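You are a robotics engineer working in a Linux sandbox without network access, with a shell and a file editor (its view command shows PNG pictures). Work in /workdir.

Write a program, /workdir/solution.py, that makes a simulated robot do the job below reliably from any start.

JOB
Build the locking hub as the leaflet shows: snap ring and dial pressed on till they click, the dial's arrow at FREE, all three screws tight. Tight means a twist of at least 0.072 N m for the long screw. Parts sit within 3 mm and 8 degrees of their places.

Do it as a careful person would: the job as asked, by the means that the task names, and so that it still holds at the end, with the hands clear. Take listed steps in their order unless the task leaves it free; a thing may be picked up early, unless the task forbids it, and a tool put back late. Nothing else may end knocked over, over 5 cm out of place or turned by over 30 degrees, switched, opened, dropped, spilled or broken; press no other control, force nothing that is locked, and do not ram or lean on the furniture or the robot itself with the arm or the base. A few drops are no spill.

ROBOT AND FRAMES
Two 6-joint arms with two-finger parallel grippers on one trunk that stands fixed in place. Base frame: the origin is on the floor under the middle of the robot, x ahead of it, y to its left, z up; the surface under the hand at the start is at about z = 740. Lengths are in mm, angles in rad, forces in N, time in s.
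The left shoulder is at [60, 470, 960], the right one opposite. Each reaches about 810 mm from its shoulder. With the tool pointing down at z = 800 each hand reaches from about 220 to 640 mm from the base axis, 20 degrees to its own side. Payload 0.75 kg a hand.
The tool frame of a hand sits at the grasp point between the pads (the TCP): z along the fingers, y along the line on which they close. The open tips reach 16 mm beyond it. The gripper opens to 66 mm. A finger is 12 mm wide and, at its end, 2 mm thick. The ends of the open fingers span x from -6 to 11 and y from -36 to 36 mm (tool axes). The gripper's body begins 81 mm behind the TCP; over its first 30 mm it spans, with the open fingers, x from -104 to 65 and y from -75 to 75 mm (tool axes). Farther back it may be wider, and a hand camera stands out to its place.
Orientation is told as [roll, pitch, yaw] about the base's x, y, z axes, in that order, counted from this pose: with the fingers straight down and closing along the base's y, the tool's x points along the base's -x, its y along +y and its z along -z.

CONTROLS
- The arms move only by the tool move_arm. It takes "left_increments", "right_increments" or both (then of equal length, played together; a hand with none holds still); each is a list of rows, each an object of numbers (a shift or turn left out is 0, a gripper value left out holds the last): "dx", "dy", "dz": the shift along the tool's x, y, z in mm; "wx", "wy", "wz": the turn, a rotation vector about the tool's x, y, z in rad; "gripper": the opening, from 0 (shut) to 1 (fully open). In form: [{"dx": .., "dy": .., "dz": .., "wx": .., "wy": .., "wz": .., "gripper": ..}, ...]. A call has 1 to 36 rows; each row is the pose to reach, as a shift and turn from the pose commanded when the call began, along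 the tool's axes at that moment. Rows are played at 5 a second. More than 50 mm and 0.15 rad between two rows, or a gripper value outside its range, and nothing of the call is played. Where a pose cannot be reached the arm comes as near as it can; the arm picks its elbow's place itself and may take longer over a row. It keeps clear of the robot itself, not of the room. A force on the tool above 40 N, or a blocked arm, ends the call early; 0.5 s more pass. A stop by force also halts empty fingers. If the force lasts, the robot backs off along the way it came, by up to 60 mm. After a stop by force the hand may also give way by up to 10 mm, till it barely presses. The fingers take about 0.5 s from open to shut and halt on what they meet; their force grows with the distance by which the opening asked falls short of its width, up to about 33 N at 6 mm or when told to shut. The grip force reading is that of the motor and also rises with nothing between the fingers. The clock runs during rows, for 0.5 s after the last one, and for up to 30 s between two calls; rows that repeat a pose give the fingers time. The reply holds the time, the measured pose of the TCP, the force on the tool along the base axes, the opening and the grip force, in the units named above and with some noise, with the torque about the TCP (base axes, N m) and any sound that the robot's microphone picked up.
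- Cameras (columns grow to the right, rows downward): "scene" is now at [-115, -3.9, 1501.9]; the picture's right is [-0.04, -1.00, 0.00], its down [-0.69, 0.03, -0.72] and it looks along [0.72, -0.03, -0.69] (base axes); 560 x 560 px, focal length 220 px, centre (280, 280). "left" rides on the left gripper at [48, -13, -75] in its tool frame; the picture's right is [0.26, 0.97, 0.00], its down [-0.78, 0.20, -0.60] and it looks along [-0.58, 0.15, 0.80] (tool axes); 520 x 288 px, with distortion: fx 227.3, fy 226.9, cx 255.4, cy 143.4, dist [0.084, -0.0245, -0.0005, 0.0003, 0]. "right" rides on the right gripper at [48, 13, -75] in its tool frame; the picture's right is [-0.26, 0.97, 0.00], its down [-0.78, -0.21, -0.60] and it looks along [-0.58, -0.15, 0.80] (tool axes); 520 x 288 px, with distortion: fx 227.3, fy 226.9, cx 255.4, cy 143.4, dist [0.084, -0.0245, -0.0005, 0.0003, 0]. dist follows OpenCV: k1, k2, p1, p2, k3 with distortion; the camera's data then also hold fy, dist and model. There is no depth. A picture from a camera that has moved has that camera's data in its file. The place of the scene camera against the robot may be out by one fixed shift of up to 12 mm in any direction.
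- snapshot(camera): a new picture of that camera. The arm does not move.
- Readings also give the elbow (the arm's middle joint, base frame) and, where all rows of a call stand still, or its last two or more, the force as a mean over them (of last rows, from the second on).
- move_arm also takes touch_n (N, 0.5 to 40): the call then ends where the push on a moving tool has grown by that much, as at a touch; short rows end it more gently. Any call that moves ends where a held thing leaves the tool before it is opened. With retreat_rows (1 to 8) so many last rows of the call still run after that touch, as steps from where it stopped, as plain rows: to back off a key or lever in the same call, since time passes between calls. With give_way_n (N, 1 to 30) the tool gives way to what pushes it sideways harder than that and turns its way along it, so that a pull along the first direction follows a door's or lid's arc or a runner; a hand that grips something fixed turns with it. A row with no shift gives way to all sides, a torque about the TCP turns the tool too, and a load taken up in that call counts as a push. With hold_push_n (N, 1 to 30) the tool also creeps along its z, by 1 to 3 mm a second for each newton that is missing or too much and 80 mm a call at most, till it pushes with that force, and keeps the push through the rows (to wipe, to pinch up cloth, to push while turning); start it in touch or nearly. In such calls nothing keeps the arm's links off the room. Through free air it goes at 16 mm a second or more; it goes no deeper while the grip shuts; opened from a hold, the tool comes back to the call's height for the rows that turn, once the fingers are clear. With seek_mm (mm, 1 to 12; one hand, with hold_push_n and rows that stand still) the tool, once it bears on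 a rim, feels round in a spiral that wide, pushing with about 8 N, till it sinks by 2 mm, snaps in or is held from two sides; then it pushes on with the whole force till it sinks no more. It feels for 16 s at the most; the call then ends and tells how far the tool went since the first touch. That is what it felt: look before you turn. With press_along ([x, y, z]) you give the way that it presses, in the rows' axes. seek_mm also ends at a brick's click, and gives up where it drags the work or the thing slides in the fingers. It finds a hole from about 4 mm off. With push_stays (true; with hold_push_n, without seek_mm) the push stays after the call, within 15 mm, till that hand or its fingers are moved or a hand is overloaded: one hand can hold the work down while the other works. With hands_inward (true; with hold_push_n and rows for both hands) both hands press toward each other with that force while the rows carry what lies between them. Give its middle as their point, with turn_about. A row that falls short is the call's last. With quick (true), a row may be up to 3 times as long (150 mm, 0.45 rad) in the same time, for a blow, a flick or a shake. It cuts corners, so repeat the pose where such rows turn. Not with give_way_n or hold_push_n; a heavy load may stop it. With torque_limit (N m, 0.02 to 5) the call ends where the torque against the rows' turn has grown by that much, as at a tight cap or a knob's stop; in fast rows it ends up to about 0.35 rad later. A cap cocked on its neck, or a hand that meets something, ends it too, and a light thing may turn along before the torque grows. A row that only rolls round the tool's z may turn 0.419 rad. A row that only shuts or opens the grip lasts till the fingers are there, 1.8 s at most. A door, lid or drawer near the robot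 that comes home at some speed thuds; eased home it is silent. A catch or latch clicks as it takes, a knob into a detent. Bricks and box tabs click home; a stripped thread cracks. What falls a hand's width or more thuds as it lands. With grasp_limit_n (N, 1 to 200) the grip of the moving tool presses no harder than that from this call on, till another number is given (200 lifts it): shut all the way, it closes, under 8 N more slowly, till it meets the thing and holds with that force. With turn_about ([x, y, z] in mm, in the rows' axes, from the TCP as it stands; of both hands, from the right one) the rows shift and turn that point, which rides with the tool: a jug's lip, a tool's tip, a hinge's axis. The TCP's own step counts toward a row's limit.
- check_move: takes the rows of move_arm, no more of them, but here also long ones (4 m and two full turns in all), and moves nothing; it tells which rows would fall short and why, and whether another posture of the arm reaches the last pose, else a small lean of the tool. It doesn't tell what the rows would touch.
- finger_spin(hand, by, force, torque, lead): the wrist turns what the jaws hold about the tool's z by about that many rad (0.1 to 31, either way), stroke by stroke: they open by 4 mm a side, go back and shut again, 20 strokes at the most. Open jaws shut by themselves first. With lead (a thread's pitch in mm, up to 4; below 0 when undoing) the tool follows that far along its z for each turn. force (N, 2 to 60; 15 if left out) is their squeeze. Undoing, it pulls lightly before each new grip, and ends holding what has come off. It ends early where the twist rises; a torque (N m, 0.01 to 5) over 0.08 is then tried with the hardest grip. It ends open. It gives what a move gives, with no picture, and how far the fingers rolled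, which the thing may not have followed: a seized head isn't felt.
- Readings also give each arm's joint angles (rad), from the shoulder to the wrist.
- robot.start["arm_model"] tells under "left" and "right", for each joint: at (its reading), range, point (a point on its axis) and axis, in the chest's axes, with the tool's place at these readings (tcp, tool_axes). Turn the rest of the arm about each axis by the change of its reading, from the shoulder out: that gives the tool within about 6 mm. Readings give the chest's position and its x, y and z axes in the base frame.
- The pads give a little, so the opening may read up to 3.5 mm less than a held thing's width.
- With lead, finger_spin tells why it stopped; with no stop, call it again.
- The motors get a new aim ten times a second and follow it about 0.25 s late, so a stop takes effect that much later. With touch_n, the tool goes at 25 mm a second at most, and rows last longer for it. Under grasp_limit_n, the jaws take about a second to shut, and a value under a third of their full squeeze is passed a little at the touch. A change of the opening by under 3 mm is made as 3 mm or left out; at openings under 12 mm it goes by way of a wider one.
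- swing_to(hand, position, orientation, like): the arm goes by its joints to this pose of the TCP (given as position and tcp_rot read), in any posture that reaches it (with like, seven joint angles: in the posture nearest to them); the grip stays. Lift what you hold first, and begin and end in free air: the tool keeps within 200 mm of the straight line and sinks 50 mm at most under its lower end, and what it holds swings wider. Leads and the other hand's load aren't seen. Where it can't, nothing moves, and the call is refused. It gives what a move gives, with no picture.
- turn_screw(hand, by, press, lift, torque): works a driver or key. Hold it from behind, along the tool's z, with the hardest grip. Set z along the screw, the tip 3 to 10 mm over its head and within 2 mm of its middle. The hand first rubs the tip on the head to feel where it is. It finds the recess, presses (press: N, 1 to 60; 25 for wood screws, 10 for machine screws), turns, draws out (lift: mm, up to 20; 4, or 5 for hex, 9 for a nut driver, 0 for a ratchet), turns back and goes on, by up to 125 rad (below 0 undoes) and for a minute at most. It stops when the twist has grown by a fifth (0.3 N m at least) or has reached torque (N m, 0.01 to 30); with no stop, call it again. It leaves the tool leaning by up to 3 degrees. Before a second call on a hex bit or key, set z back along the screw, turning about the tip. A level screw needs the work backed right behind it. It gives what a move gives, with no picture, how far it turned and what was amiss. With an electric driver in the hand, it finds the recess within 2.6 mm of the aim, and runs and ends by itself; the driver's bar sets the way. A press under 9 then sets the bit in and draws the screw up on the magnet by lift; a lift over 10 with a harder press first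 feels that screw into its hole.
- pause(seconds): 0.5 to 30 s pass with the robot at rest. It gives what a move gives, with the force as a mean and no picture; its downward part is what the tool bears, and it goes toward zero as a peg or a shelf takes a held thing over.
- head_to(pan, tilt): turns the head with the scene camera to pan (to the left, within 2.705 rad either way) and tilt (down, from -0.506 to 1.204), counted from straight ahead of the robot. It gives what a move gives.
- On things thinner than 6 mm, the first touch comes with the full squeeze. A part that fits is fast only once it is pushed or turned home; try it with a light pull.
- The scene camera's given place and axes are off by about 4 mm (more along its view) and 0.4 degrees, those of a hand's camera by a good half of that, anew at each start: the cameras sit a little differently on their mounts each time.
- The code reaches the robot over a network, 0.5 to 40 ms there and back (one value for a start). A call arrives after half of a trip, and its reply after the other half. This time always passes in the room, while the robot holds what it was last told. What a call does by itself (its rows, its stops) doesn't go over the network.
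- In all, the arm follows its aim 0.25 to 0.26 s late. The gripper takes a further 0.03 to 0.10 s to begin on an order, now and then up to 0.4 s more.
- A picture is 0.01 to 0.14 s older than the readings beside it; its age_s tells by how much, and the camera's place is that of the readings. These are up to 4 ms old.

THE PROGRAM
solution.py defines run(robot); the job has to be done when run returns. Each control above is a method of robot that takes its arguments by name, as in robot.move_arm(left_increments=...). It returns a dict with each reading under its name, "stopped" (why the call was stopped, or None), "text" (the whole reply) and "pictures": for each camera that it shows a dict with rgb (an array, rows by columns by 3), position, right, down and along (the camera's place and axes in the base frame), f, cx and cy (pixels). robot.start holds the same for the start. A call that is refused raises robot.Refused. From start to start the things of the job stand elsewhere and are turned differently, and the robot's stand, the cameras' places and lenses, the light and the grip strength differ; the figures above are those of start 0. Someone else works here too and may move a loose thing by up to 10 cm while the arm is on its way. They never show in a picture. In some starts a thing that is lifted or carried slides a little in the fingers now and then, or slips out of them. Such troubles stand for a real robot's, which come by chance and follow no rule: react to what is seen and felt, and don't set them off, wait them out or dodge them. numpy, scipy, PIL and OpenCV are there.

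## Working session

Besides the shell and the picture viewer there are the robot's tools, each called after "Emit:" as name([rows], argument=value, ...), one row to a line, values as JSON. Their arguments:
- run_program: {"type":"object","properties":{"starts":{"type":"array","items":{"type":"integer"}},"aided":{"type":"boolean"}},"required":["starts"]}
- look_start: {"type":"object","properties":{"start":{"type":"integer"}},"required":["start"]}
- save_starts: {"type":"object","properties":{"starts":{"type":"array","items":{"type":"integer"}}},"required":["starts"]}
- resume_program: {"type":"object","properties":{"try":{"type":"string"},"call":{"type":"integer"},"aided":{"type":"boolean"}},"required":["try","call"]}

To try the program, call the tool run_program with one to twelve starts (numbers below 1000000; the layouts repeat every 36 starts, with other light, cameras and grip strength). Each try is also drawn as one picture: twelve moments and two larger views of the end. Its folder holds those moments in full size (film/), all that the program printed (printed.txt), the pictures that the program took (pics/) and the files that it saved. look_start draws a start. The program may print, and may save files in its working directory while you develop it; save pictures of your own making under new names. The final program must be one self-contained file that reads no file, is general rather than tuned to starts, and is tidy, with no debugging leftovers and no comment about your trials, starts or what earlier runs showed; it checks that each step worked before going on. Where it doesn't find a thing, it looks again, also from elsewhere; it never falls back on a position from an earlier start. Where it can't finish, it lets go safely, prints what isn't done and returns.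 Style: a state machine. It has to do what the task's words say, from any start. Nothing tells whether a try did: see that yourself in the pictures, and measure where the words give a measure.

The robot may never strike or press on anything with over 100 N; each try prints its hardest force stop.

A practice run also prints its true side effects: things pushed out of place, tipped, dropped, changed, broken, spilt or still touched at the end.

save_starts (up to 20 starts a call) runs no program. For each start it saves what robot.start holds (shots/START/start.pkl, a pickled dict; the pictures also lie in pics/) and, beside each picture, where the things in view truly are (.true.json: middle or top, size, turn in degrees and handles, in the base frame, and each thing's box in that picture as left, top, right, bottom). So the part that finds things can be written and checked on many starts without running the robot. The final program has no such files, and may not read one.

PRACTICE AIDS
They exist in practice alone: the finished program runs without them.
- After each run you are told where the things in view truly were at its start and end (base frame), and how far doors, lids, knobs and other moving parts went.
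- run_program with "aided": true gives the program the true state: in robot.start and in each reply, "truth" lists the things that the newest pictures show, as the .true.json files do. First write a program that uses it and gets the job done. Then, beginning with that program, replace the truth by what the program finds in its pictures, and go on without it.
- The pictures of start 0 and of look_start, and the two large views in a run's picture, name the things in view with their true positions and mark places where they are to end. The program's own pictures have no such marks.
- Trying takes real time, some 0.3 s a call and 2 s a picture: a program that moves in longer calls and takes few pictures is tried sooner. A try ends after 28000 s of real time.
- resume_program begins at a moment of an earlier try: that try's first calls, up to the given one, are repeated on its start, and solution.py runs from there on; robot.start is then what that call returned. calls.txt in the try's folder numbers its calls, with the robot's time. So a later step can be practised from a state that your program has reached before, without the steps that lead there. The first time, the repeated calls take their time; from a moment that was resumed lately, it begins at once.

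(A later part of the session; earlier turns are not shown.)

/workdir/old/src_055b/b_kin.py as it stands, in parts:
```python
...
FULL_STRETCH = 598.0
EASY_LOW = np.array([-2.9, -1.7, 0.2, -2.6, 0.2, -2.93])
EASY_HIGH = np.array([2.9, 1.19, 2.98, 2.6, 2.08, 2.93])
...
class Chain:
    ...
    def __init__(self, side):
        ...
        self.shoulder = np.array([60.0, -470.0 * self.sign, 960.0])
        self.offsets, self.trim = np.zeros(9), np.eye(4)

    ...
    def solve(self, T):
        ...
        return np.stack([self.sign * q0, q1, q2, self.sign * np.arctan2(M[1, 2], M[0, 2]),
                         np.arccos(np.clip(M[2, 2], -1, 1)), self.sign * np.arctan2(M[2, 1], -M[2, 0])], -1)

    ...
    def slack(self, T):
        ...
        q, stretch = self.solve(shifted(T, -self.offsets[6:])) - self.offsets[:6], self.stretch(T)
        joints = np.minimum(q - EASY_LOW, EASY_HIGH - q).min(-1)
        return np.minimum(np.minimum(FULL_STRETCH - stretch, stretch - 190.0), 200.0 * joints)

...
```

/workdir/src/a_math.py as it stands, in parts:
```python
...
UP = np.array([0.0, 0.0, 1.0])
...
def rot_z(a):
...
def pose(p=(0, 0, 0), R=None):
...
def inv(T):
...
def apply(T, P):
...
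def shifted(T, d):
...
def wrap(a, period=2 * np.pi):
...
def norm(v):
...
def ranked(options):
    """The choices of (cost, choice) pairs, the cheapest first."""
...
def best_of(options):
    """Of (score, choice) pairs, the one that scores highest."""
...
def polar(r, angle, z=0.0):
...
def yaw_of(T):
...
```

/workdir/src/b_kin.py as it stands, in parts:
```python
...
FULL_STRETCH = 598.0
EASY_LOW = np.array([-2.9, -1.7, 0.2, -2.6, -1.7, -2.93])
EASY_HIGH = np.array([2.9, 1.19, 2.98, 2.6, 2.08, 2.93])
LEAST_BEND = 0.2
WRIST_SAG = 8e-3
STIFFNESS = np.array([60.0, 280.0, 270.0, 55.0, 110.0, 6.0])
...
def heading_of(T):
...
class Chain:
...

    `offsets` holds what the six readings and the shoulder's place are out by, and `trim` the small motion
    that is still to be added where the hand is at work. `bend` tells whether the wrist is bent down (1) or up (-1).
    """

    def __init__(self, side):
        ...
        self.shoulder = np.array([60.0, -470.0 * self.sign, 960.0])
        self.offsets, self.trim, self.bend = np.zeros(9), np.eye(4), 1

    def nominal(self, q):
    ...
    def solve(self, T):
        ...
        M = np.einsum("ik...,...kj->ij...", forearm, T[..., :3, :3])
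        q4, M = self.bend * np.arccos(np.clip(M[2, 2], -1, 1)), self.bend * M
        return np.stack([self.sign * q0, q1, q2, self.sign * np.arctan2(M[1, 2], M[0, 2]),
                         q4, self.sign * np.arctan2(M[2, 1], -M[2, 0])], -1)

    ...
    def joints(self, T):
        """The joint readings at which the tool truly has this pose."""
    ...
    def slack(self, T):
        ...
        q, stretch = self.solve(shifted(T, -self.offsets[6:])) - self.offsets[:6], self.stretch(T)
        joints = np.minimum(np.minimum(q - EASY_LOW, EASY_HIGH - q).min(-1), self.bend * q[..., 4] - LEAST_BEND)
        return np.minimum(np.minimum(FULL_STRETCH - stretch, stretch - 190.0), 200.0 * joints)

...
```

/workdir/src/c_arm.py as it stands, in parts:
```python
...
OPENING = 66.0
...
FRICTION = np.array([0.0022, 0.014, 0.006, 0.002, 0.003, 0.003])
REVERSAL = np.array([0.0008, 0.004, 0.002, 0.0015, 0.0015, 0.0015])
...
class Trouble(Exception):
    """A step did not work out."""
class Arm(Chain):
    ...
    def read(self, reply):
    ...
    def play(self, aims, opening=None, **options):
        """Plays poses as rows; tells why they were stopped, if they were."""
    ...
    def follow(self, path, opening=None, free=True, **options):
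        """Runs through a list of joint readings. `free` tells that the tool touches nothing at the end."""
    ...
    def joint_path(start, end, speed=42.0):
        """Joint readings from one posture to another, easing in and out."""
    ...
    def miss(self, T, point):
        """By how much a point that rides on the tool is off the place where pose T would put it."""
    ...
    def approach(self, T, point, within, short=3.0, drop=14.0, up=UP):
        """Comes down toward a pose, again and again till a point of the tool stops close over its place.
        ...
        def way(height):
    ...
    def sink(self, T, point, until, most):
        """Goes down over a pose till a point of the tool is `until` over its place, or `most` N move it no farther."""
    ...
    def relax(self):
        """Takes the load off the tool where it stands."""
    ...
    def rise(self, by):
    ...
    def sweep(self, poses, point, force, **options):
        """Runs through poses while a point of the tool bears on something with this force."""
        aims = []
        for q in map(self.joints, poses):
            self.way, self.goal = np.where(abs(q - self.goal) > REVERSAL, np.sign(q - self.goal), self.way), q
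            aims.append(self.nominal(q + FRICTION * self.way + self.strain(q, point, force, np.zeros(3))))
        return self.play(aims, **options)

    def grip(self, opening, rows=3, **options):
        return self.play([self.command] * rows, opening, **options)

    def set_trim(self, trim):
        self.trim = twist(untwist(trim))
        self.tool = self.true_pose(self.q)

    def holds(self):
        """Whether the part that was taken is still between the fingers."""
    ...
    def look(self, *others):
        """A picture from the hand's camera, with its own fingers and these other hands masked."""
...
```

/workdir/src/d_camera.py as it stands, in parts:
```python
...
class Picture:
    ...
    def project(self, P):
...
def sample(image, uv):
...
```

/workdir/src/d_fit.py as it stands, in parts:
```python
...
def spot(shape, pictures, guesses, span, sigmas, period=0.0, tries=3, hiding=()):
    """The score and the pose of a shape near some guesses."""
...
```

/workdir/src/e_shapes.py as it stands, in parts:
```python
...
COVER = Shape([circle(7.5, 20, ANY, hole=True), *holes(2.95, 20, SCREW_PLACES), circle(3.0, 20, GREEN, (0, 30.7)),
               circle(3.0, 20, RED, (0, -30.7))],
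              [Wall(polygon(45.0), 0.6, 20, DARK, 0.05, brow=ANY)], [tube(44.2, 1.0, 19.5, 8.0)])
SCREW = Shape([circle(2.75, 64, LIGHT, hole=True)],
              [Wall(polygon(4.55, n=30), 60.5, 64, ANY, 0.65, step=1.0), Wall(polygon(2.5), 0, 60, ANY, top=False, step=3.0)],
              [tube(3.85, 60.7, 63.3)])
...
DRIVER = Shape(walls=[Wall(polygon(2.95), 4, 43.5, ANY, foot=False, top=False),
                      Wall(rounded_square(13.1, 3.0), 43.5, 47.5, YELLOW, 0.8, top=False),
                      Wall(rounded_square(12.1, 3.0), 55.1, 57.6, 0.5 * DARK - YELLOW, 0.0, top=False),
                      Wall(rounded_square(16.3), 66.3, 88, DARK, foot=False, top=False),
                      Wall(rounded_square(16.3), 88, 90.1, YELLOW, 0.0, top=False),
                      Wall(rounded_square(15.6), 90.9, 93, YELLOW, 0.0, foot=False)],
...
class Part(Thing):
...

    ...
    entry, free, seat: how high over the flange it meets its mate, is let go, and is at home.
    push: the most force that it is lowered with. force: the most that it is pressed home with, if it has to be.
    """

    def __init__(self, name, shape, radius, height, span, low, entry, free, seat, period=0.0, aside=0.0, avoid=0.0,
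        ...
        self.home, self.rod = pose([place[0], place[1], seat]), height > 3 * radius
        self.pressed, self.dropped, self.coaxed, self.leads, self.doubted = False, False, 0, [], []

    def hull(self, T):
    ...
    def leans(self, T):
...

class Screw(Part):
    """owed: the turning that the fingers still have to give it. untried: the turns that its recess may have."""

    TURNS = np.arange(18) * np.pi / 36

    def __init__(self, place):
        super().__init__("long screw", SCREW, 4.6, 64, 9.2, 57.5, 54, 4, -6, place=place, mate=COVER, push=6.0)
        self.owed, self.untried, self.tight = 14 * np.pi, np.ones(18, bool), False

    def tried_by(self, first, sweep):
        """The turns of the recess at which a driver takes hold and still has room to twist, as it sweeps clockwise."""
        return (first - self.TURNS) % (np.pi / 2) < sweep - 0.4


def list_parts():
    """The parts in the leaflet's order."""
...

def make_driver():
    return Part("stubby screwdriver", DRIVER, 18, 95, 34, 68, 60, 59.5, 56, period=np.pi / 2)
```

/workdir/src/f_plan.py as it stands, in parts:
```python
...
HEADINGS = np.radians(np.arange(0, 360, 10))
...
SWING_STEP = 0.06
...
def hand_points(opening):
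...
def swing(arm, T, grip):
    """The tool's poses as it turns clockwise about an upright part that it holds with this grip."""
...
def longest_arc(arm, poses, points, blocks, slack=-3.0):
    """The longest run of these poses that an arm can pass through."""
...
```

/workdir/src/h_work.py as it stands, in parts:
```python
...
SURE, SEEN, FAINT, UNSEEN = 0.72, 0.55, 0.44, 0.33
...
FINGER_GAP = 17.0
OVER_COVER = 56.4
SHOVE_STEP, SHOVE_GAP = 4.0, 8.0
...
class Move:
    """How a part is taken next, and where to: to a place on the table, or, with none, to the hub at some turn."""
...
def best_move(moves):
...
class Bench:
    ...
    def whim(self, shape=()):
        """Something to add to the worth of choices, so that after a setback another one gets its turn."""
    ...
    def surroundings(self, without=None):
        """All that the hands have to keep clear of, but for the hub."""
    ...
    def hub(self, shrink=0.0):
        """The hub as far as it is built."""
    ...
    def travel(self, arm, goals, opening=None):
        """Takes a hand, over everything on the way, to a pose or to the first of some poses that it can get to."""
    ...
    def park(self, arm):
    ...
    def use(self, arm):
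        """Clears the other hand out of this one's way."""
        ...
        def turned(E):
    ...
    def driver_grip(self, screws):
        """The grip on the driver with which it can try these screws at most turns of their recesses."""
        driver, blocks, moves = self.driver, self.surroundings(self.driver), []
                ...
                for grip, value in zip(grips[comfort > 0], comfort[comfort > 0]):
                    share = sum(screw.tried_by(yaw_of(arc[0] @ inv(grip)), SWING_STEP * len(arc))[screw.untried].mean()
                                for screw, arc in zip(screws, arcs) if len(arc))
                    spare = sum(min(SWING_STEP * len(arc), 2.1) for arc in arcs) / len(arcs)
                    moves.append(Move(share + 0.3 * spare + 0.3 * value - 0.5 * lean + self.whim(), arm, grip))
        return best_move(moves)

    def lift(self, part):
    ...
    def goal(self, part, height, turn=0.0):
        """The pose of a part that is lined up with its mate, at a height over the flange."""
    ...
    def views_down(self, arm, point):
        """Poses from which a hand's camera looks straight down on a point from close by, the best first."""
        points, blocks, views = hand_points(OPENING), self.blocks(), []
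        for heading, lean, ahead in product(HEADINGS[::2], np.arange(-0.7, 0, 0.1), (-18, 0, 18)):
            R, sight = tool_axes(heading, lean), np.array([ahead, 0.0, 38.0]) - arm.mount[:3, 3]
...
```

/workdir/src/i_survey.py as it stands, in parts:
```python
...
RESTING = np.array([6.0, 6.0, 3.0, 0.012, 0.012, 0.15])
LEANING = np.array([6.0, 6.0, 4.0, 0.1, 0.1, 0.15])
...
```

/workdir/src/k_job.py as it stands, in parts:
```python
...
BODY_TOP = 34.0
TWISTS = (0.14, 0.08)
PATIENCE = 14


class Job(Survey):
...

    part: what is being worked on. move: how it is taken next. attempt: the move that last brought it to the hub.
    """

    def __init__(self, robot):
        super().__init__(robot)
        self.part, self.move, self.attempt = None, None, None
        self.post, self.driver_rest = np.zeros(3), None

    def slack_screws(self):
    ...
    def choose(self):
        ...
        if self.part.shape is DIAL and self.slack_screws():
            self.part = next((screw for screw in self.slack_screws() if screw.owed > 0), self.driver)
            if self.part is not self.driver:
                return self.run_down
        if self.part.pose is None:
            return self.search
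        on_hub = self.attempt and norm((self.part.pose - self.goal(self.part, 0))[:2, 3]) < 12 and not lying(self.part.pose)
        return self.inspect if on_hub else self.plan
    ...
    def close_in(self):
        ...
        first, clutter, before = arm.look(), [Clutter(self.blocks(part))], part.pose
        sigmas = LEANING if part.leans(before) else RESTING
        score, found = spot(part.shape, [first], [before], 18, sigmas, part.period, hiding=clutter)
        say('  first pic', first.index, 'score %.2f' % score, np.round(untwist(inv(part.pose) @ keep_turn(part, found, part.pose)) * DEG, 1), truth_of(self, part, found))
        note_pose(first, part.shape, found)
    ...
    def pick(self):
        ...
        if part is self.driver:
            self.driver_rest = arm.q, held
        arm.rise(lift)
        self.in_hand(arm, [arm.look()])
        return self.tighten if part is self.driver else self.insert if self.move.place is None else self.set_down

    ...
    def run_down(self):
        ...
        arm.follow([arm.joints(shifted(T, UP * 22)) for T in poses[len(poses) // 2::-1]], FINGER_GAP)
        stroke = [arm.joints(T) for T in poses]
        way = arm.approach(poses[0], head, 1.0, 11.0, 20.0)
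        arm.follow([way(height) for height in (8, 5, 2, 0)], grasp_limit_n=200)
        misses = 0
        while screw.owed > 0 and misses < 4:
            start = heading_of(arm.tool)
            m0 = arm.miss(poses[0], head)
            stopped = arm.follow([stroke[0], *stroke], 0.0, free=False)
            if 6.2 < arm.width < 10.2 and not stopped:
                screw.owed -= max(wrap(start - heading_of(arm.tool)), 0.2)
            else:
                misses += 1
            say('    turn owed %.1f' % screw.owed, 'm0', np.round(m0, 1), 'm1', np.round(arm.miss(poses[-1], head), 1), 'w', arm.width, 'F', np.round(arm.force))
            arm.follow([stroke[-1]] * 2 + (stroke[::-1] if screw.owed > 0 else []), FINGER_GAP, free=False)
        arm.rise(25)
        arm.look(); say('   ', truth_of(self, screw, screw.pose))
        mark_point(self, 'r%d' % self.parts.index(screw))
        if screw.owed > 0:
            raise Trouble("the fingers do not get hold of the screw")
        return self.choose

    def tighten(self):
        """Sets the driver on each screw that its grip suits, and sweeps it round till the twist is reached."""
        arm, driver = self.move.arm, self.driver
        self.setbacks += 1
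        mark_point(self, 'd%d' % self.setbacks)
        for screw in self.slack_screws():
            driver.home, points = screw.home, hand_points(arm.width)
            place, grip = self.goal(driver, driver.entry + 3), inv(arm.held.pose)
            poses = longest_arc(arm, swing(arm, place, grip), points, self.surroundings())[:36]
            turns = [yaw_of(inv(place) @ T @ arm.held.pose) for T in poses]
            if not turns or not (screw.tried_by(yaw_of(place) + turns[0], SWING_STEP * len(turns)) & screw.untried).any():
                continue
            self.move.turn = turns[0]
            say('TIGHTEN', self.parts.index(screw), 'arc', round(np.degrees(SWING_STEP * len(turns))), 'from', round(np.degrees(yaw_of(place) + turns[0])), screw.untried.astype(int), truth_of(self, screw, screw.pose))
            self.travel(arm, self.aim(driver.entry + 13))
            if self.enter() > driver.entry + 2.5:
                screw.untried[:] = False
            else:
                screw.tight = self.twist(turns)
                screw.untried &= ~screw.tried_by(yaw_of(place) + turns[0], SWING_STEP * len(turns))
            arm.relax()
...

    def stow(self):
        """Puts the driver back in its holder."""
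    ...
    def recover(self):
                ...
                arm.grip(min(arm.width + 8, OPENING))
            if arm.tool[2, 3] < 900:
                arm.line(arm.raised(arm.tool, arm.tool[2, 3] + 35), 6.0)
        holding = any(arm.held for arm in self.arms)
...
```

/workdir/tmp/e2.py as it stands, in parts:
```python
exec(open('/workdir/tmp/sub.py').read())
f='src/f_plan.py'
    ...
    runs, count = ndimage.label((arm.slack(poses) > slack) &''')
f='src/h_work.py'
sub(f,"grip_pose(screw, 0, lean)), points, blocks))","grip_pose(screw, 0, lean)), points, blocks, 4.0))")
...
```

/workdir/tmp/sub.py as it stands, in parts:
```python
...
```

View /workdir/tmp/v.png

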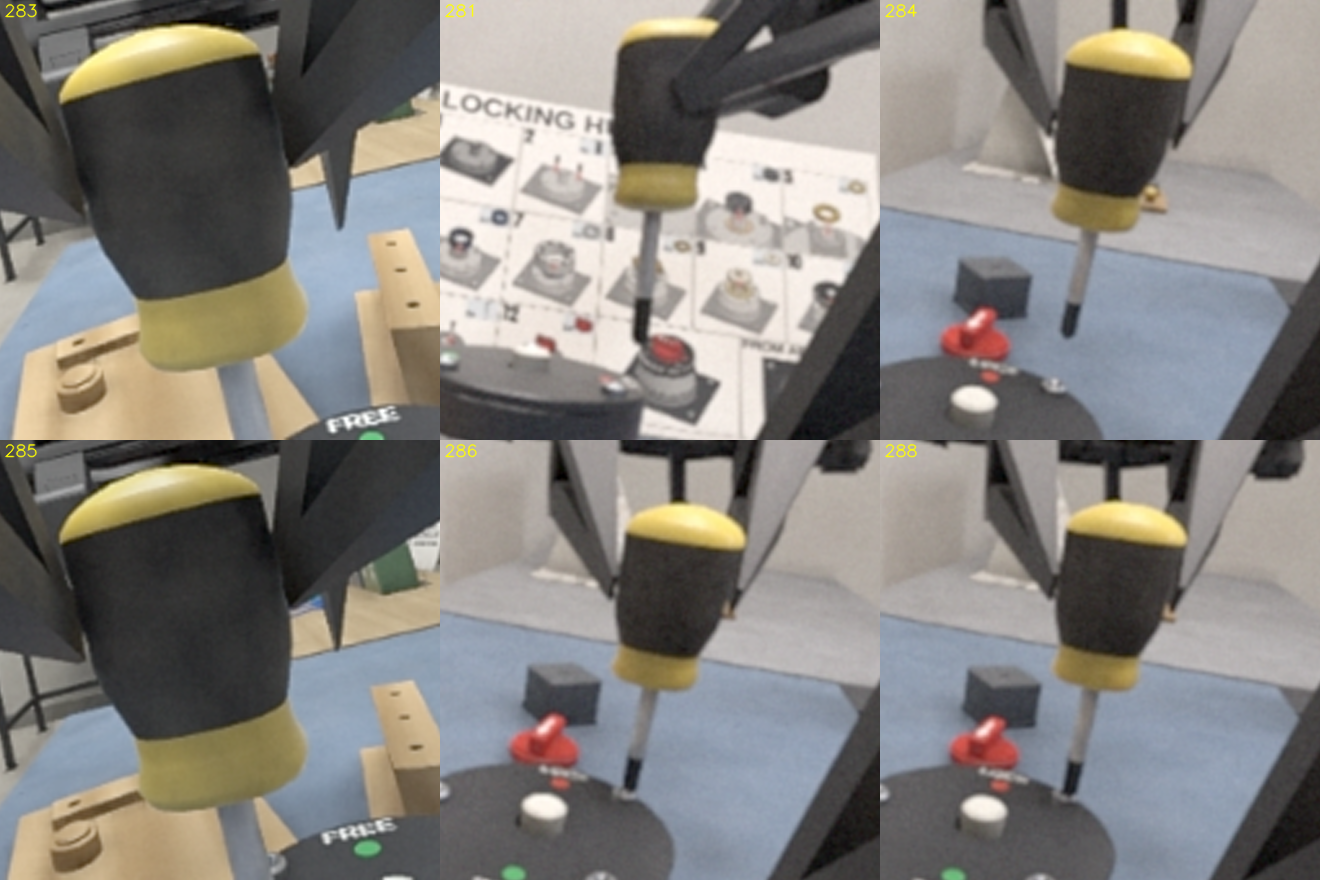

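```bash
cd /workdir; sed -n 155,284p src/d_fit.py; grep -n "RESTING\s*=\|LEANING\s*=" src/*.py; sed -n 93,102p src/a_math.py; cat tmp/off.py tmp/t7.py
```

```text
        self.merit = float((np.sqrt(self.weights) / (1 + miss ** 4)).sum())
        return J.T @ (J * trust[:, None]), J.T @ (trust * miss)


def doubt(sigmas, node=None, about=None):
    """The covariance of a pose from its doubts in mm and rad: along its own axes, or those of another frame."""
    A = np.eye(6) if node is None else adjoint(inv(node.pose) @ about)
    return A @ np.diag(np.square(sigmas)) @ A.T


class Fit:
    """Fits things to pictures. Those things and cameras whose doubt is given move; the others stay.

    `riding` names the camera that a thing is carried with. `hiding` lists things that only hide the others.
    """

    def __init__(self, things, pictures, doubts, reaches=(5, 3, 2), starts=(), riding=(), hiding=()):
        self.poses = {node: node.pose for node in (*things, *pictures, *hiding)}
        self.poses.update(starts)
        self.slots = {node: slice(6 * k, 6 * k + 6) for k, node in enumerate(doubts)}
        for reach in reaches:
            views = [(picture, thing, self.visible(thing, picture, (*things, *hiding)))
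                     for picture in pictures for thing in things]
            self.matches = {(picture, thing): Match(picture, self.between(picture, thing), edges, reach)
                            for picture, thing, edges in views if len(edges)}
            for k in range(4):
                self.settle(doubts, dict(riding), max(0.5, 0.35 * reach * 0.7 ** k))

    def between(self, a, b):
        return inv(self.poses[a]) @ self.poses[b]

    def visible(self, thing, picture, others):
        return edges_in_view(thing.shape, self.poses[thing], self.poses[picture][:3, 3],
                             [(other.shape, self.poses[other]) for other in others if other is not thing])

    def settle(self, doubts, riding, scale):
        """One step toward the poses that agree best with the matches and with what was believed."""
        ties = [(*pair, *match.weigh(self.between(*pair), scale)) for pair, match in self.matches.items()]
        for node, covariance in doubts.items():
            carrier, information = riding.get(node), np.linalg.inv(covariance)
            believed = self.poses[carrier] @ inv(carrier.pose) @ node.pose if carrier else node.pose
            ties.append((carrier, node, information, -information @ untwist(inv(believed) @ self.poses[node])))
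        self.information, total = np.zeros((6 * len(doubts),) * 2), np.zeros(6 * len(doubts))
        for a, b, information, pull in ties:
            A = np.zeros((6, len(total)))
            if a in self.slots:
                A[:, self.slots[a]] = -adjoint(self.between(b, a))
            if b in self.slots:
                A[:, self.slots[b]] = np.eye(6)
            self.information += A.T @ information @ A
            total += A.T @ pull
        step = np.linalg.solve(self.information, total)
        for node, slot in self.slots.items():
            self.poses[node] = self.poses[node] @ twist(step[slot])

    def covariance(self, node):
        return np.linalg.inv(self.information)[self.slots[node], self.slots[node]]

    def score(self, *nodes, least=20):
        """The share of the edges in view that were found in their places: of all, of a thing, or in a picture."""
        matches = [match for pair, match in self.matches.items() if all(node in pair for node in nodes)]
        return sum(match.merit for match in matches) / max(sum(match.seen for match in matches), least)


def agreement(shape, picture, T, shifts, hiding=()):
    """How well the outline of a shape at pose T lies on the picture's edges, for each of some shifts."""
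    edges = edges_in_view(shape, T, picture.pose[:3, 3], [(other.shape, other.pose) for other in hiding])
    if not len(edges):
        return np.zeros(len(shifts))
    edges = edges[::1 + len(edges) * len(shifts) // 150000]
    across = project_edges(picture, inv(picture.pose) @ T, edges)[2]
    uv = picture.project(apply(T, edges[:, :3])[:, None] + shifts)
    slope = sum(sample(picture.slopes[k], uv) * across[:, k, None, None] for k in (0, 1))
    clear = picture.clear(uv)
    return (np.clip(edge_strength(slope, edges) / 4, -0.3, 1) * clear).sum(0) / np.maximum(clear.sum(0), len(edges) / 2)


def peaks(shape, picture, guesses, span, count, hiding=()):
    """The likeliest poses of a shape among those that lie within `span` mm beside some guesses."""
    step = max(norm(guesses[0][:3, 3] - picture.pose[:3, 3]) / 150.0, span / 40.0)
    ticks = np.arange(-int(span / step), int(span / step) + 1) * step
    shifts, found = np.array([[x, y, 0.0] for x in ticks for y in ticks]), []
    for guess in guesses:
        value = agreement(shape, picture, guess, shifts, hiding).reshape(len(ticks), -1)
        found += [(value.flat[k], shifted(guess, shifts[k]))
                  for k in np.flatnonzero(value == ndimage.maximum_filter(value, 5))]
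    return [T for _, T in sorted(found, key=lambda peak: -peak[0])[:count]]


def best_turns(shape, pictures, T, period, count=2):
    """The likeliest turns of a shape about its own axis."""
    turns = [T @ pose(R=rot_z(a)) for a in np.arange(0, period, 0.06)]
    merit = [sum(agreement(shape, picture, S, np.zeros((1, 3)))[0] for picture in pictures) for S in turns]
    best = np.flatnonzero(merit == ndimage.maximum_filter1d(merit, 5, mode="wrap"))
    return [turns[k] for k in sorted(best, key=lambda k: -merit[k])[:count]]


def refine(shape, pictures, T, sigmas, reaches=(5, 3, 2), hiding=()):
    """The score and the pose of a shape that is fitted from a guess."""
    thing = Thing(shape, T)
    fit = Fit([thing], pictures, {thing: doubt(sigmas, thing, pose(T[:3, 3]))}, reaches, hiding=hiding)
    return fit.score(), fit.poses[thing]


def spots(shape, pictures, guesses, span, sigmas, period=0.0, tries=3, hiding=()):
    """Poses of a shape near some guesses, the likeliest first; at any turn if its look repeats only after `period`."""
    starts = peaks(shape, pictures[-1], guesses, span, tries, hiding)
    if period:
        centred = [refine(shape, pictures, T, np.r_[sigmas[:5], 1e-3], (4, 2), hiding)[1] for T in starts]
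        starts = [S for T in centred for S in best_turns(shape, pictures, T, period)]
    return ranked((-score, T) for score, T in (refine(shape, pictures, T, sigmas, hiding=hiding) for T in starts))


def spot(shape, pictures, guesses, span, sigmas, period=0.0, tries=3, hiding=()):
    """The score and the pose of a shape near some guesses."""
    return refine(shape, pictures, spots(shape, pictures, guesses, span, sigmas, period, tries, hiding)[0], sigmas, (2,), hiding)


def fit_mount(data, sign, width):
    """A hand camera's true place on its hand, from the outline of the fingers."""
    near, far, back, outer = FINGER
    one = [(0.85 * near + 0.15 * far, 0.85 * far + 0.15 * near, [0, -1, 1], 8),
           (0.97 * far + 0.03 * back, back, [-1, -1, 0], 25), (0.95 * near + 0.05 * outer, outer, [1, 0, 0.3], 25)]
    edges = [segment(*on_fingers(np.array([a, b]), width)[k], np.array(out) * [1, side, 1], DARK, n)
             for a, b, out, n in one for k, side in enumerate((1, -1))]
    fingers, picture = Thing(Shape(edges), inv(nominal_mount(sign))), Picture(data, np.eye(4))
    fits = [Fit([fingers], [picture], {fingers: doubt([3, 3, 3, 0.004, 0.004, 0.004])}, (8, 5, 3, 2),
                {fingers: fingers.pose @ pose(3.5 * (np.array(shift) - 1))}) for shift in np.ndindex(3, 3, 3)]
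    best = max(fits, key=Fit.score)
    return best.score(), inv(best.poses[fingers])
src/i_survey.py:14:RESTING = np.array([6.0, 6.0, 3.0, 0.012, 0.012, 0.15])
src/i_survey.py:15:LEANING = np.array([6.0, 6.0, 4.0, 0.1, 0.1, 0.15])
def ranked(options):
    """The choices of (cost, choice) pairs, the cheapest first."""
    return [choice for _, choice in sorted(options, key=lambda option: option[0])]


def best_of(options):
    """Of (score, choice) pairs, the one that scores highest."""
    return max(options, key=lambda option: option[0], default=(0.0, None))


# offline access to a checkpoint: w=load_ck(run,tag)
import os,sys
exec(open('/workdir/tmp/env.py').read())
os.makedirs('/tmp/off',exist_ok=True); os.chdir('/tmp/off')
exec(open('/workdir/tmp/dev.py').read())
def say(*a): print(*a)
def note(*a): pass
def note_pose(*a): pass
class _Fake: start={}; Refused=Exception
def load_ck(run,tag): return restore(_Fake(),rundir(run)+'/ck_%s.pkl'%tag)
def newpic(e):
    p=Picture(e['pic'],e['place'].copy()); p.blocked=np.unpackbits(e['blocked'])[:p.blocked.size].reshape(p.blocked.shape); p.index=-1; return p
exec(open('/workdir/tmp/off.py').read())
def say(*a): pass
for r in sys.argv[1:]:
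    w=load_ck('055_start'+r,'c13'); d=w.driver
    arm=w.arms[1]; blocks=w.surroundings(d)
    print(r,w.base.pose[:2,3].round(),'driver',d.pose[:3,3].round())
    for bend,leans in ((1,np.arange(0.4,1.01,0.1)),(-1,np.arange(1.0,1.55,0.1))):
      arm.bend=bend; out=[]
      for lean in leans:
        g=grip_pose(d,0,lean); grips = np.array([grip_pose(d, heading, lean) for heading in HEADINGS])
        comfort = ease(arm, d.pose @ grips, 50, hand_points(d.opening), blocks, w.hub())
        out.append('%.1f:%s/%.1f'%(lean,','.join('%d'%np.degrees(SWING_STEP*len(longest_arc(arm,swing(arm,w.goal(s,63),g),hand_points(d.span),blocks,4.0))) for s in w.slack_screws()),comfort.max()))
      print('  ',*out)
```

```bash
cd /workdir; export OMP_NUM_THREADS=1 OPENBLAS_NUM_THREADS=1; grep -l "joint [0-9, ]* at its end" runs/05[35]_*/dbg.txt; cat > tmp/e1.py <<'E'
exec(open('/workdir/tmp/sub.py').read())
K='src/b_kin.py'
sub(K,''' is at work. `bend` tells whether the wrist is bent down (1) or up (-1).
''',''' is at work.
''')
sub(K,'self.offsets, self.trim, self.bend = np.zeros(9), np.eye(4), 1','self.offsets, self.trim = np.zeros(9), np.eye(4)')
sub(K,'''        q4, M = self.bend * np.arccos(np.clip(M[2, 2], -1, 1)), self.bend * M
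''','')
sub(K,'                         q4, self.sign','                         np.arccos(np.clip(M[2, 2], -1, 1)), self.sign')
sub(K,'''        joints = np.minimum(np.minimum(q - EASY_LOW, EASY_HIGH - q).min(-1), self.bend * q[..., 4] - LEAST_BEND)
''','''        joints = np.minimum(q - EASY_LOW, EASY_HIGH - q).min(-1)
''')
sub(K,'LEAST_BEND = 0.2\n','')
sub(K,'-2.6, -1.7, -2.93])','-2.6, 0.2, -2.93])')
A='src/c_arm.py'
sub(A,'''        for q in map(self.joints, poses):
            self.way, self.goal = np.where(abs(q - self.goal) > REVERSAL, np.sign(q - self.goal), self.way), q
            aims.append(self.nominal(q + FRICTION * self.way + self.strain(q, point, force, np.zeros(3))))
        return self.play(aims, **options)
''','''        for q in map(self.joints, poses):
            strain = self.strain(q, point, force, np.zeros(3))
            self.way, self.goal = np.sign(np.where(abs(q - self.goal) > REVERSAL, q - self.goal, strain)), q
            aims.append(self.nominal(q + strain + FRICTION * self.way * np.where(self.way * strain < 0, 0.6, 1.0)))
        return self.play(aims, **options)

    def unwind(self):
        """If the wrist has flipped over, lifts the hand and bends the wrist back by way of a straight one."""
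        q = np.delete(self.reply[self.side + "_joint angles"], 2)
        if q[4] < 0:
            stops = [q, q - [0, 0.3, 0, 0, 0, 0], *[np.array([0.2, -0.3, 2.3, 0, bend, 0]) for bend in (-0.3, 0.3)]]
            self.follow([q for a, b in zip(stops, stops[1:]) for q in self.joint_path(a, b)])
''')
D='src/d_fit.py'
sub(D,'''def fit_mount(''','''def cross_in(picture, middle):
    """How clearly a picture shows a screw's light cross near a point, and how that is turned."""
    ticks = np.arange(-3.0, 3.1, 0.2)
    centres = middle + np.array([[x, y, 0] for x, y in product(ticks, ticks)])
    rings = np.array([polar(radius, k * np.pi / 16) for radius in (1.5, 1.9, 2.3, 2.7) for k in range(32)])
    tones = sample(picture.tones, picture.project(centres[:, None] + rings)).mean(2).reshape(-1, 4, 32).mean(1)
    waves = np.fft.ifft(tones)[:, 1:16]
    wave = waves[(abs(waves[:, 3]) - 0.3 * np.linalg.norm(waves[:, :3], axis=1)).argmax()]
    return abs(wave[3]) / (norm(abs(wave)) + 1e-6), np.angle(wave[3]) / 4


def fit_mount(''')
S='src/e_shapes.py'
sub(S,'''        self.pressed, self.dropped, self.coaxed, self.leads, self.doubted = False, False, 0, [], []
''','''        self.pressed, self.dropped, self.coaxed, self.leads, self.doubted, self.cross = False, False, 0, [], [], None
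''')
sub(S,'''if it has to be.
''','''if it has to be.
    cross: how the recess of a screw, or the driver's bit, was seen to be turned.
''')
i=open(S).read(); a=i.index('class Screw(Part)'); b=i.index('def list_parts')
open(S,'w').write(i[:a]+'''class Screw(Part):
    """owed: the turning that the fingers still have to give it. tries: how often the driver has been set on it."""

    def __init__(self, place):
        super().__init__("long screw", SCREW, 4.6, 64, 9.2, 57.5, 54, 4, -6, place=place, mate=COVER, push=6.0)
        self.owed, self.tries, self.tight = 14 * np.pi, 0, False

    def prospect(self, first, sweep):
        """The odds that a driver which sweeps clockwise from this turn takes hold and gets the screw tight."""
        idle = (first - self.cross + np.linspace(-0.18, 0.12, 7)) % (np.pi / 2)
        return np.clip((sweep - idle) / 0.85, 0, 1).mean()


'''+i[b:])
sub(S,'18, 95, 34, 68, 60, 59.5, 56','18, 95, 34, 72, 60, 59.5, 56')
W='src/h_work.py'
sub(W,'''        """The grip on the driver with which it can try these screws at most turns of their recesses."""''','''        """The grip on the driver with which it is likeliest to get these screws tight."""''')
sub(W,'''                    share = sum(screw.tried_by(yaw_of(arc[0] @ inv(grip)), SWING_STEP * len(arc))[screw.untried].mean()
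                                for screw, arc in zip(screws, arcs) if len(arc))
                    spare = sum(min(SWING_STEP * len(arc), 2.1) for arc in arcs) / len(arcs)
                    moves.append(Move(share + 0.3 * spare + 0.3 * value - 0.5 * lean + self.whim(), arm, grip))
        return best_move(moves)
''','''                    odds = [screw.prospect(yaw_of(arc[0] @ inv(grip)), SWING_STEP * len(arc))
                            for screw, arc in zip(screws, arcs) if len(arc)]
                    worth = sum(odds) + max(odds, default=0) + 0.2 * min(value, 1.4) - 0.3 * lean
                    moves.append(Move(worth + self.whim() / 6, arm, grip))
        return best_move(moves)

    def driver_turns(self, arm):
        """The turns through which the held driver can sweep clockwise on its screw."""
        place = self.goal(self.driver, self.driver.entry + 3)
        poses = longest_arc(arm, swing(arm, place, inv(arm.held.pose)), hand_points(arm.width), self.surroundings())
        return [yaw_of(inv(place) @ T @ arm.held.pose) for T in poses]
''')
sub(W,'''        """Poses from which a hand's camera looks straight down on a point from close by, the best first."""
        points, blocks, views = hand_points(OPENING), self.blocks(), []
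        for heading, lean, ahead in product(HEADINGS[::2], np.arange(-0.7, 0, 0.1), (-18, 0, 18)):''','''        """Poses from which a hand's camera looks down on a point from close by, each with how far it is from plumb."""
        points, blocks, views = hand_points(OPENING), self.blocks(), []
        for heading, lean, ahead in product(HEADINGS[::2], np.arange(-1.0, 0.5, 0.1), (-18, 0, 18)):''')
sub('src/i_survey.py','LEANING = np','IN_HOLDER = np.array([6.0, 6.0, 3.0, 0.04, 0.04, 0.03])\nLEANING = np')
J='src/k_job.py'
sub(J,'''            self.part = next((screw for screw in self.slack_screws() if screw.owed > 0), self.driver)
            if self.part is not self.driver:
                return self.run_down
        if self.part.pose is None:
            return self.search
''','''            self.part = next((screw for screw in self.slack_screws() if screw.cross is None), self.driver)
            if self.part is not self.driver:
                return self.run_down if self.part.owed > 0 else self.study
        if self.part.pose is None:
            return self.search
        if self.part is self.driver and self.driver.cross is None:
            return self.study
''')
sub(J,'''        sigmas = LEANING if part.leans(before) else RESTING
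        score, found = spot(part.shape, [first], [before], 18, sigmas, part.period, hiding=clutter)
''','''        sigmas = IN_HOLDER if part is self.driver else LEANING if part.leans(before) else RESTING
        score, found = spot(part.shape, [first], [before], 18, sigmas, part.period * (part.cross is None), hiding=clutter)
''')
sub(J,'''            self.driver_rest = arm.q, held
''','''            self.driver_rest, part.cross, self.setbacks = (arm.q, held), None, self.setbacks + 1
''')
sub(J,'return self.tighten if part is self.driver','return self.next_screw if part is self.driver')
sub(J,'''        self.part, self.move, self.attempt = None, None, None
''','''        self.part, self.move, self.attempt, self.screw = None, None, None, None
''')
sub(J,'''move: how it is taken next. attempt: the move that last brought it to the hub.
''','''move: how it is taken next. attempt: the move that last brought it to the hub.
    screw: the one that the driver is set on.
''')
i=open(J).read(); a=i.index('        stroke = [arm.joints(T) for T in poses]'); b=i.index('    def stow(self)')
open(J,'w').write(i[:a]+'''        way = arm.approach(poses[0], head, 1.0, 11.0, 20.0)
        arm.follow([way(height) for height in (8, 5, 2, 0)], grasp_limit_n=200)
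        misses, lift = 0, 0.0
        while screw.owed > 0 and misses < 6:
            start, stroke = heading_of(arm.tool), [arm.joints(shifted(T, UP * lift)) for T in poses]
            m0 = arm.miss(poses[0], head)
            stopped = arm.follow([stroke[0], *stroke], 0.0, free=False)
            held, slipped = 6.2 < arm.width < 10.2 and not stopped, "left the tool" in (stopped or "")
            screw.owed -= max(wrap(start - heading_of(arm.tool)), 0.2) * (held or slipped)
            screw.owed *= not (slipped and screw.owed < 4.0)
            misses += not held
            say('    turn owed %.1f' % screw.owed, 'm0', np.round(m0, 1), 'm1', np.round(arm.miss(poses[-1], head), 1), 'w', arm.width, 'F', np.round(arm.force), 'lift %.1f' % lift, 'real %.0f' % (_time.time() - _t0))
            arm.follow([stroke[-1]] * 2 + (stroke[::-1] if screw.owed > 0 else []), FINGER_GAP, free=False)
            lift = np.clip(lift - 0.5 * arm.miss(poses[0], head)[2], -3.0, 2.0)
        arm.rise(25)
        arm.look(); say('   ', truth_of(self, screw, screw.pose))
        mark_point(self, 'r%d' % self.parts.index(screw))
        if screw.owed > 0:
            raise Trouble("the fingers do not get hold of the screw")
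        return self.choose

    def study(self):
        """Looks down on a screw, or on the driver in its holder, to see how its cross is turned."""
        part = self.part
        top = apply(part.pose, [0, 0, part.height])
        views = {arm: self.views_down(arm, top) for arm in self.arms}
        arm = min(views, key=lambda arm: min((cost for cost, _ in views[arm]), default=np.inf))
        self.use(arm)
        arm.set_trim(np.eye(4))
        self.travel(arm, ranked(views[arm]), OPENING)
        if part is self.driver:
            picture = arm.look()
            score, found = spot(DRIVER, [picture], [part.pose], 12, IN_HOLDER * [1, 1, 1, 1, 1, 5], part.period)
            note_pose(picture, DRIVER, found)
            clear, cross = score > UNSEEN, yaw_of(found)
            say('STUDY driver pic', picture.index, 'score %.2f' % score, 'change %.0f' % np.degrees(wrap(cross - yaw_of(part.pose), part.period)), 'cross %.0f' % np.degrees(cross), 'cost %.2f' % min(c for c, _ in views[arm]))
            part.pose = part.pose @ pose(R=rot_z(clear * wrap(cross - yaw_of(part.pose), part.period)))
        else:
            self.take_bearings(arm)
            picture = arm.look()
            score, cross = cross_in(picture, top)
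            note_pose(picture, SCREW, part.pose)
            say('STUDY', self.parts.index(part), arm.side, 'pic', picture.index, 'score %.2f' % score, 'cross %.0f' % np.degrees(cross), 'cost %.2f' % min(c for c, _ in views[arm]), truth_of(self, part, part.pose))
            clear, cross = score > SEEN, cross + self.chance.normal(0, 0.07 * max(part.tries - 2, 0))
        if clear or self.setbacks > 2:
            part.cross = cross
        self.setbacks += not clear
        return self.choose

    def next_screw(self):
        """Chooses the screw that suits the grip on the driver best; if none does, the driver is put back."""
        odds = []
        for screw in self.slack_screws():
            self.driver.home = screw.home
            turns = self.driver_turns(self.move.arm)
            if turns and screw.cross is not None:
                odds.append((screw.prospect(yaw_of(self.base.pose) + turns[0], SWING_STEP * len(turns)), screw))
        say('  odds', [(self.parts.index(s), round(o, 2)) for o, s in odds])
        best, self.screw = best_of(odds)
        return self.tighten if best > 0.15 else self.stow

    def tighten(self):
        """Sets the driver on the screw a little short of the recess's turn, and sweeps it round."""
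        arm, driver, screw = self.move.arm, self.driver, self.screw
        driver.home, cross, screw.tries = screw.home, screw.cross - yaw_of(self.base.pose), screw.tries + 1
        turns = self.driver_turns(arm)
        idle = (turns[0] - cross - 0.1) % (np.pi / 2) - 0.3
        self.move.turn = turns[int(np.clip(idle / SWING_STEP, 0, max(len(turns) - 22, 0))) * (screw.tries % 2)]
        mark_point(self, 'd%d_%d' % (self.parts.index(screw), screw.tries))
        say('TIGHTEN', self.parts.index(screw), 'arc', round(np.degrees(SWING_STEP * len(turns))), 'from', round(np.degrees(turns[0])), 'start', round(np.degrees(self.move.turn)), 'cross', round(np.degrees(cross)), truth_of(self, screw, screw.pose))
        if screw.tries % 2 == 0:
            screw.cross, screw.owed = None, 4 * np.pi * (screw.tries % 6 == 0)
        self.travel(arm, self.aim(driver.entry + 13))
        screw.tight = self.enter() < driver.entry + 2.5 and self.twist()
        arm.relax()
        arm.rise(18)
        self.use(arm)
        self.in_hand(arm, [arm.look()]); say('   tight', screw.tight, truth_of(self, screw, screw.pose))
        if screw.tight:
            self.progress()
        return self.next_screw

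    def twist(self):
        """Sweeps the driver round under a push; tells whether the twist rose to its limit, twice at the same turn."""
        arm, driver, stops = self.move.arm, self.driver, []
        self.park(arm.partner)
        tip, turns = arm.held.pose[:3, 3], self.driver_turns(arm)
        height = arm.sink(self.aim(0), tip, driver.entry - 2.5, 6.0) - 0.7
        while len(stops) < 8:
            here = yaw_of(inv(self.goal(driver, 0)) @ arm.tool @ arm.held.pose)
            turns = [here, *[turn for turn in turns if -2.3 < wrap(turn - here) < -0.03][:35]]
            poses = [self.goal(driver, height, turn) @ inv(arm.held.pose) for turn in turns]
            arm.press(poses[0], tip, -UP * DRIVER_PUSH, rows=2)
            stopped = arm.sweep(poses[1:], tip, -UP * DRIVER_PUSH, torque_limit=TWISTS[len(stops) % 2])
            stops.append(yaw_of(inv(self.goal(driver, 0)) @ arm.tool @ arm.held.pose))
            say('    swept from %.0f to %.0f of %.0f' % (np.degrees(turns[0]), np.degrees(stops[-1]), np.degrees(turns[-1])), 'tip', np.round(apply(inv(self.goal(driver, 0)) @ arm.tool, tip), 1), 'h %.1f' % height, 'tq', arm.reply[arm.side + '_ft_torque'], 'F', np.round(arm.force), 'w', arm.width)
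            if "torque" not in (stopped or ""):
                break
            if len(stops) > 1 and abs(wrap(stops[-1] - stops[-2])) < 0.35:
                return True
        return False

'''+i[b:])
sub(J,'TWISTS = (0.14, 0.08)\n','TWISTS = (0.14, 0.08)\nDRIVER_PUSH = 9.0\n')
sub(J,'''            if arm.tool[2, 3] < 900:
''','''            arm.unwind()
            if arm.tool[2, 3] < 900:
''')
sub(W,'OVER_COVER = 56.4','OVER_COVER = 56.0')
E
python3 tmp/e1.py; cat > tmp/t10.py <<'E'
exec(open('/workdir/tmp/off.py').read())
def say(*a): pass
w=load_ck('055_start39','c13'); B=w.base.pose.copy(); fitted=list(w.fitted)
old=[p.pose.copy() for p in fitted]
w.holders={}; w.floors=[]; w.driver.pose=None; w.parts[-1].pose=None
for x in (446,496,546):
  for y in (-65,-15,35,85,135):
    D=pose([x,y,770])@inv(pose(B[:3,3])); w.base.pose=D@B
    for p,T in zip(fitted,old): p.pose=D@T
    t=time.time()
    print(x,y,[['%.0f'%np.degrees(min((c for c,_ in w.views_down(a,apply(s.pose,[0,0,64]))),default=9)) for a in w.arms] for s in w.parts[10:13]],'%.1f'%(time.time()-t))
E
python3 tmp/t10.py
```

```text
runs/053_start5/dbg.txt
runs/053_start9/dbg.txt
runs/055_start42/dbg.txt
runs/055_start43/dbg.txt
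446 -65 [['6', '6'], ['5', '6'], ['5', '6']] 0.8
446 -15 [['5', '6'], ['5', '6'], ['5', '6']] 0.7
446 35 [['5', '6'], ['5', '6'], ['5', '6']] 0.7
446 85 [['5', '7'], ['5', '7'], ['5', '6']] 0.8
446 135 [['5', '16'], ['5', '16'], ['5', '7']] 0.8
496 -65 [['12', '6'], ['5', '6'], ['7', '6']] 0.7
496 -15 [['5', '6'], ['5', '6'], ['5', '6']] 0.6
496 35 [['5', '7'], ['5', '6'], ['5', '6']] 0.7
496 85 [['5', '16'], ['5', '11'], ['5', '6']] 0.7
496 135 [['5', '27'], ['5', '21'], ['5', '11']] 0.8
546 -65 [['17', '6'], ['6', '6'], ['12', '6']] 0.6
546 -15 [['12', '7'], ['5', '6'], ['7', '6']] 0.6
546 35 [['6', '16'], ['5', '7'], ['5', '6']] 0.6
546 85 [['5', '21'], ['5', '16'], ['5', '7']] 0.7
546 135 [['5', '516'], ['5', '516'], ['5', '16']] 0.7
```

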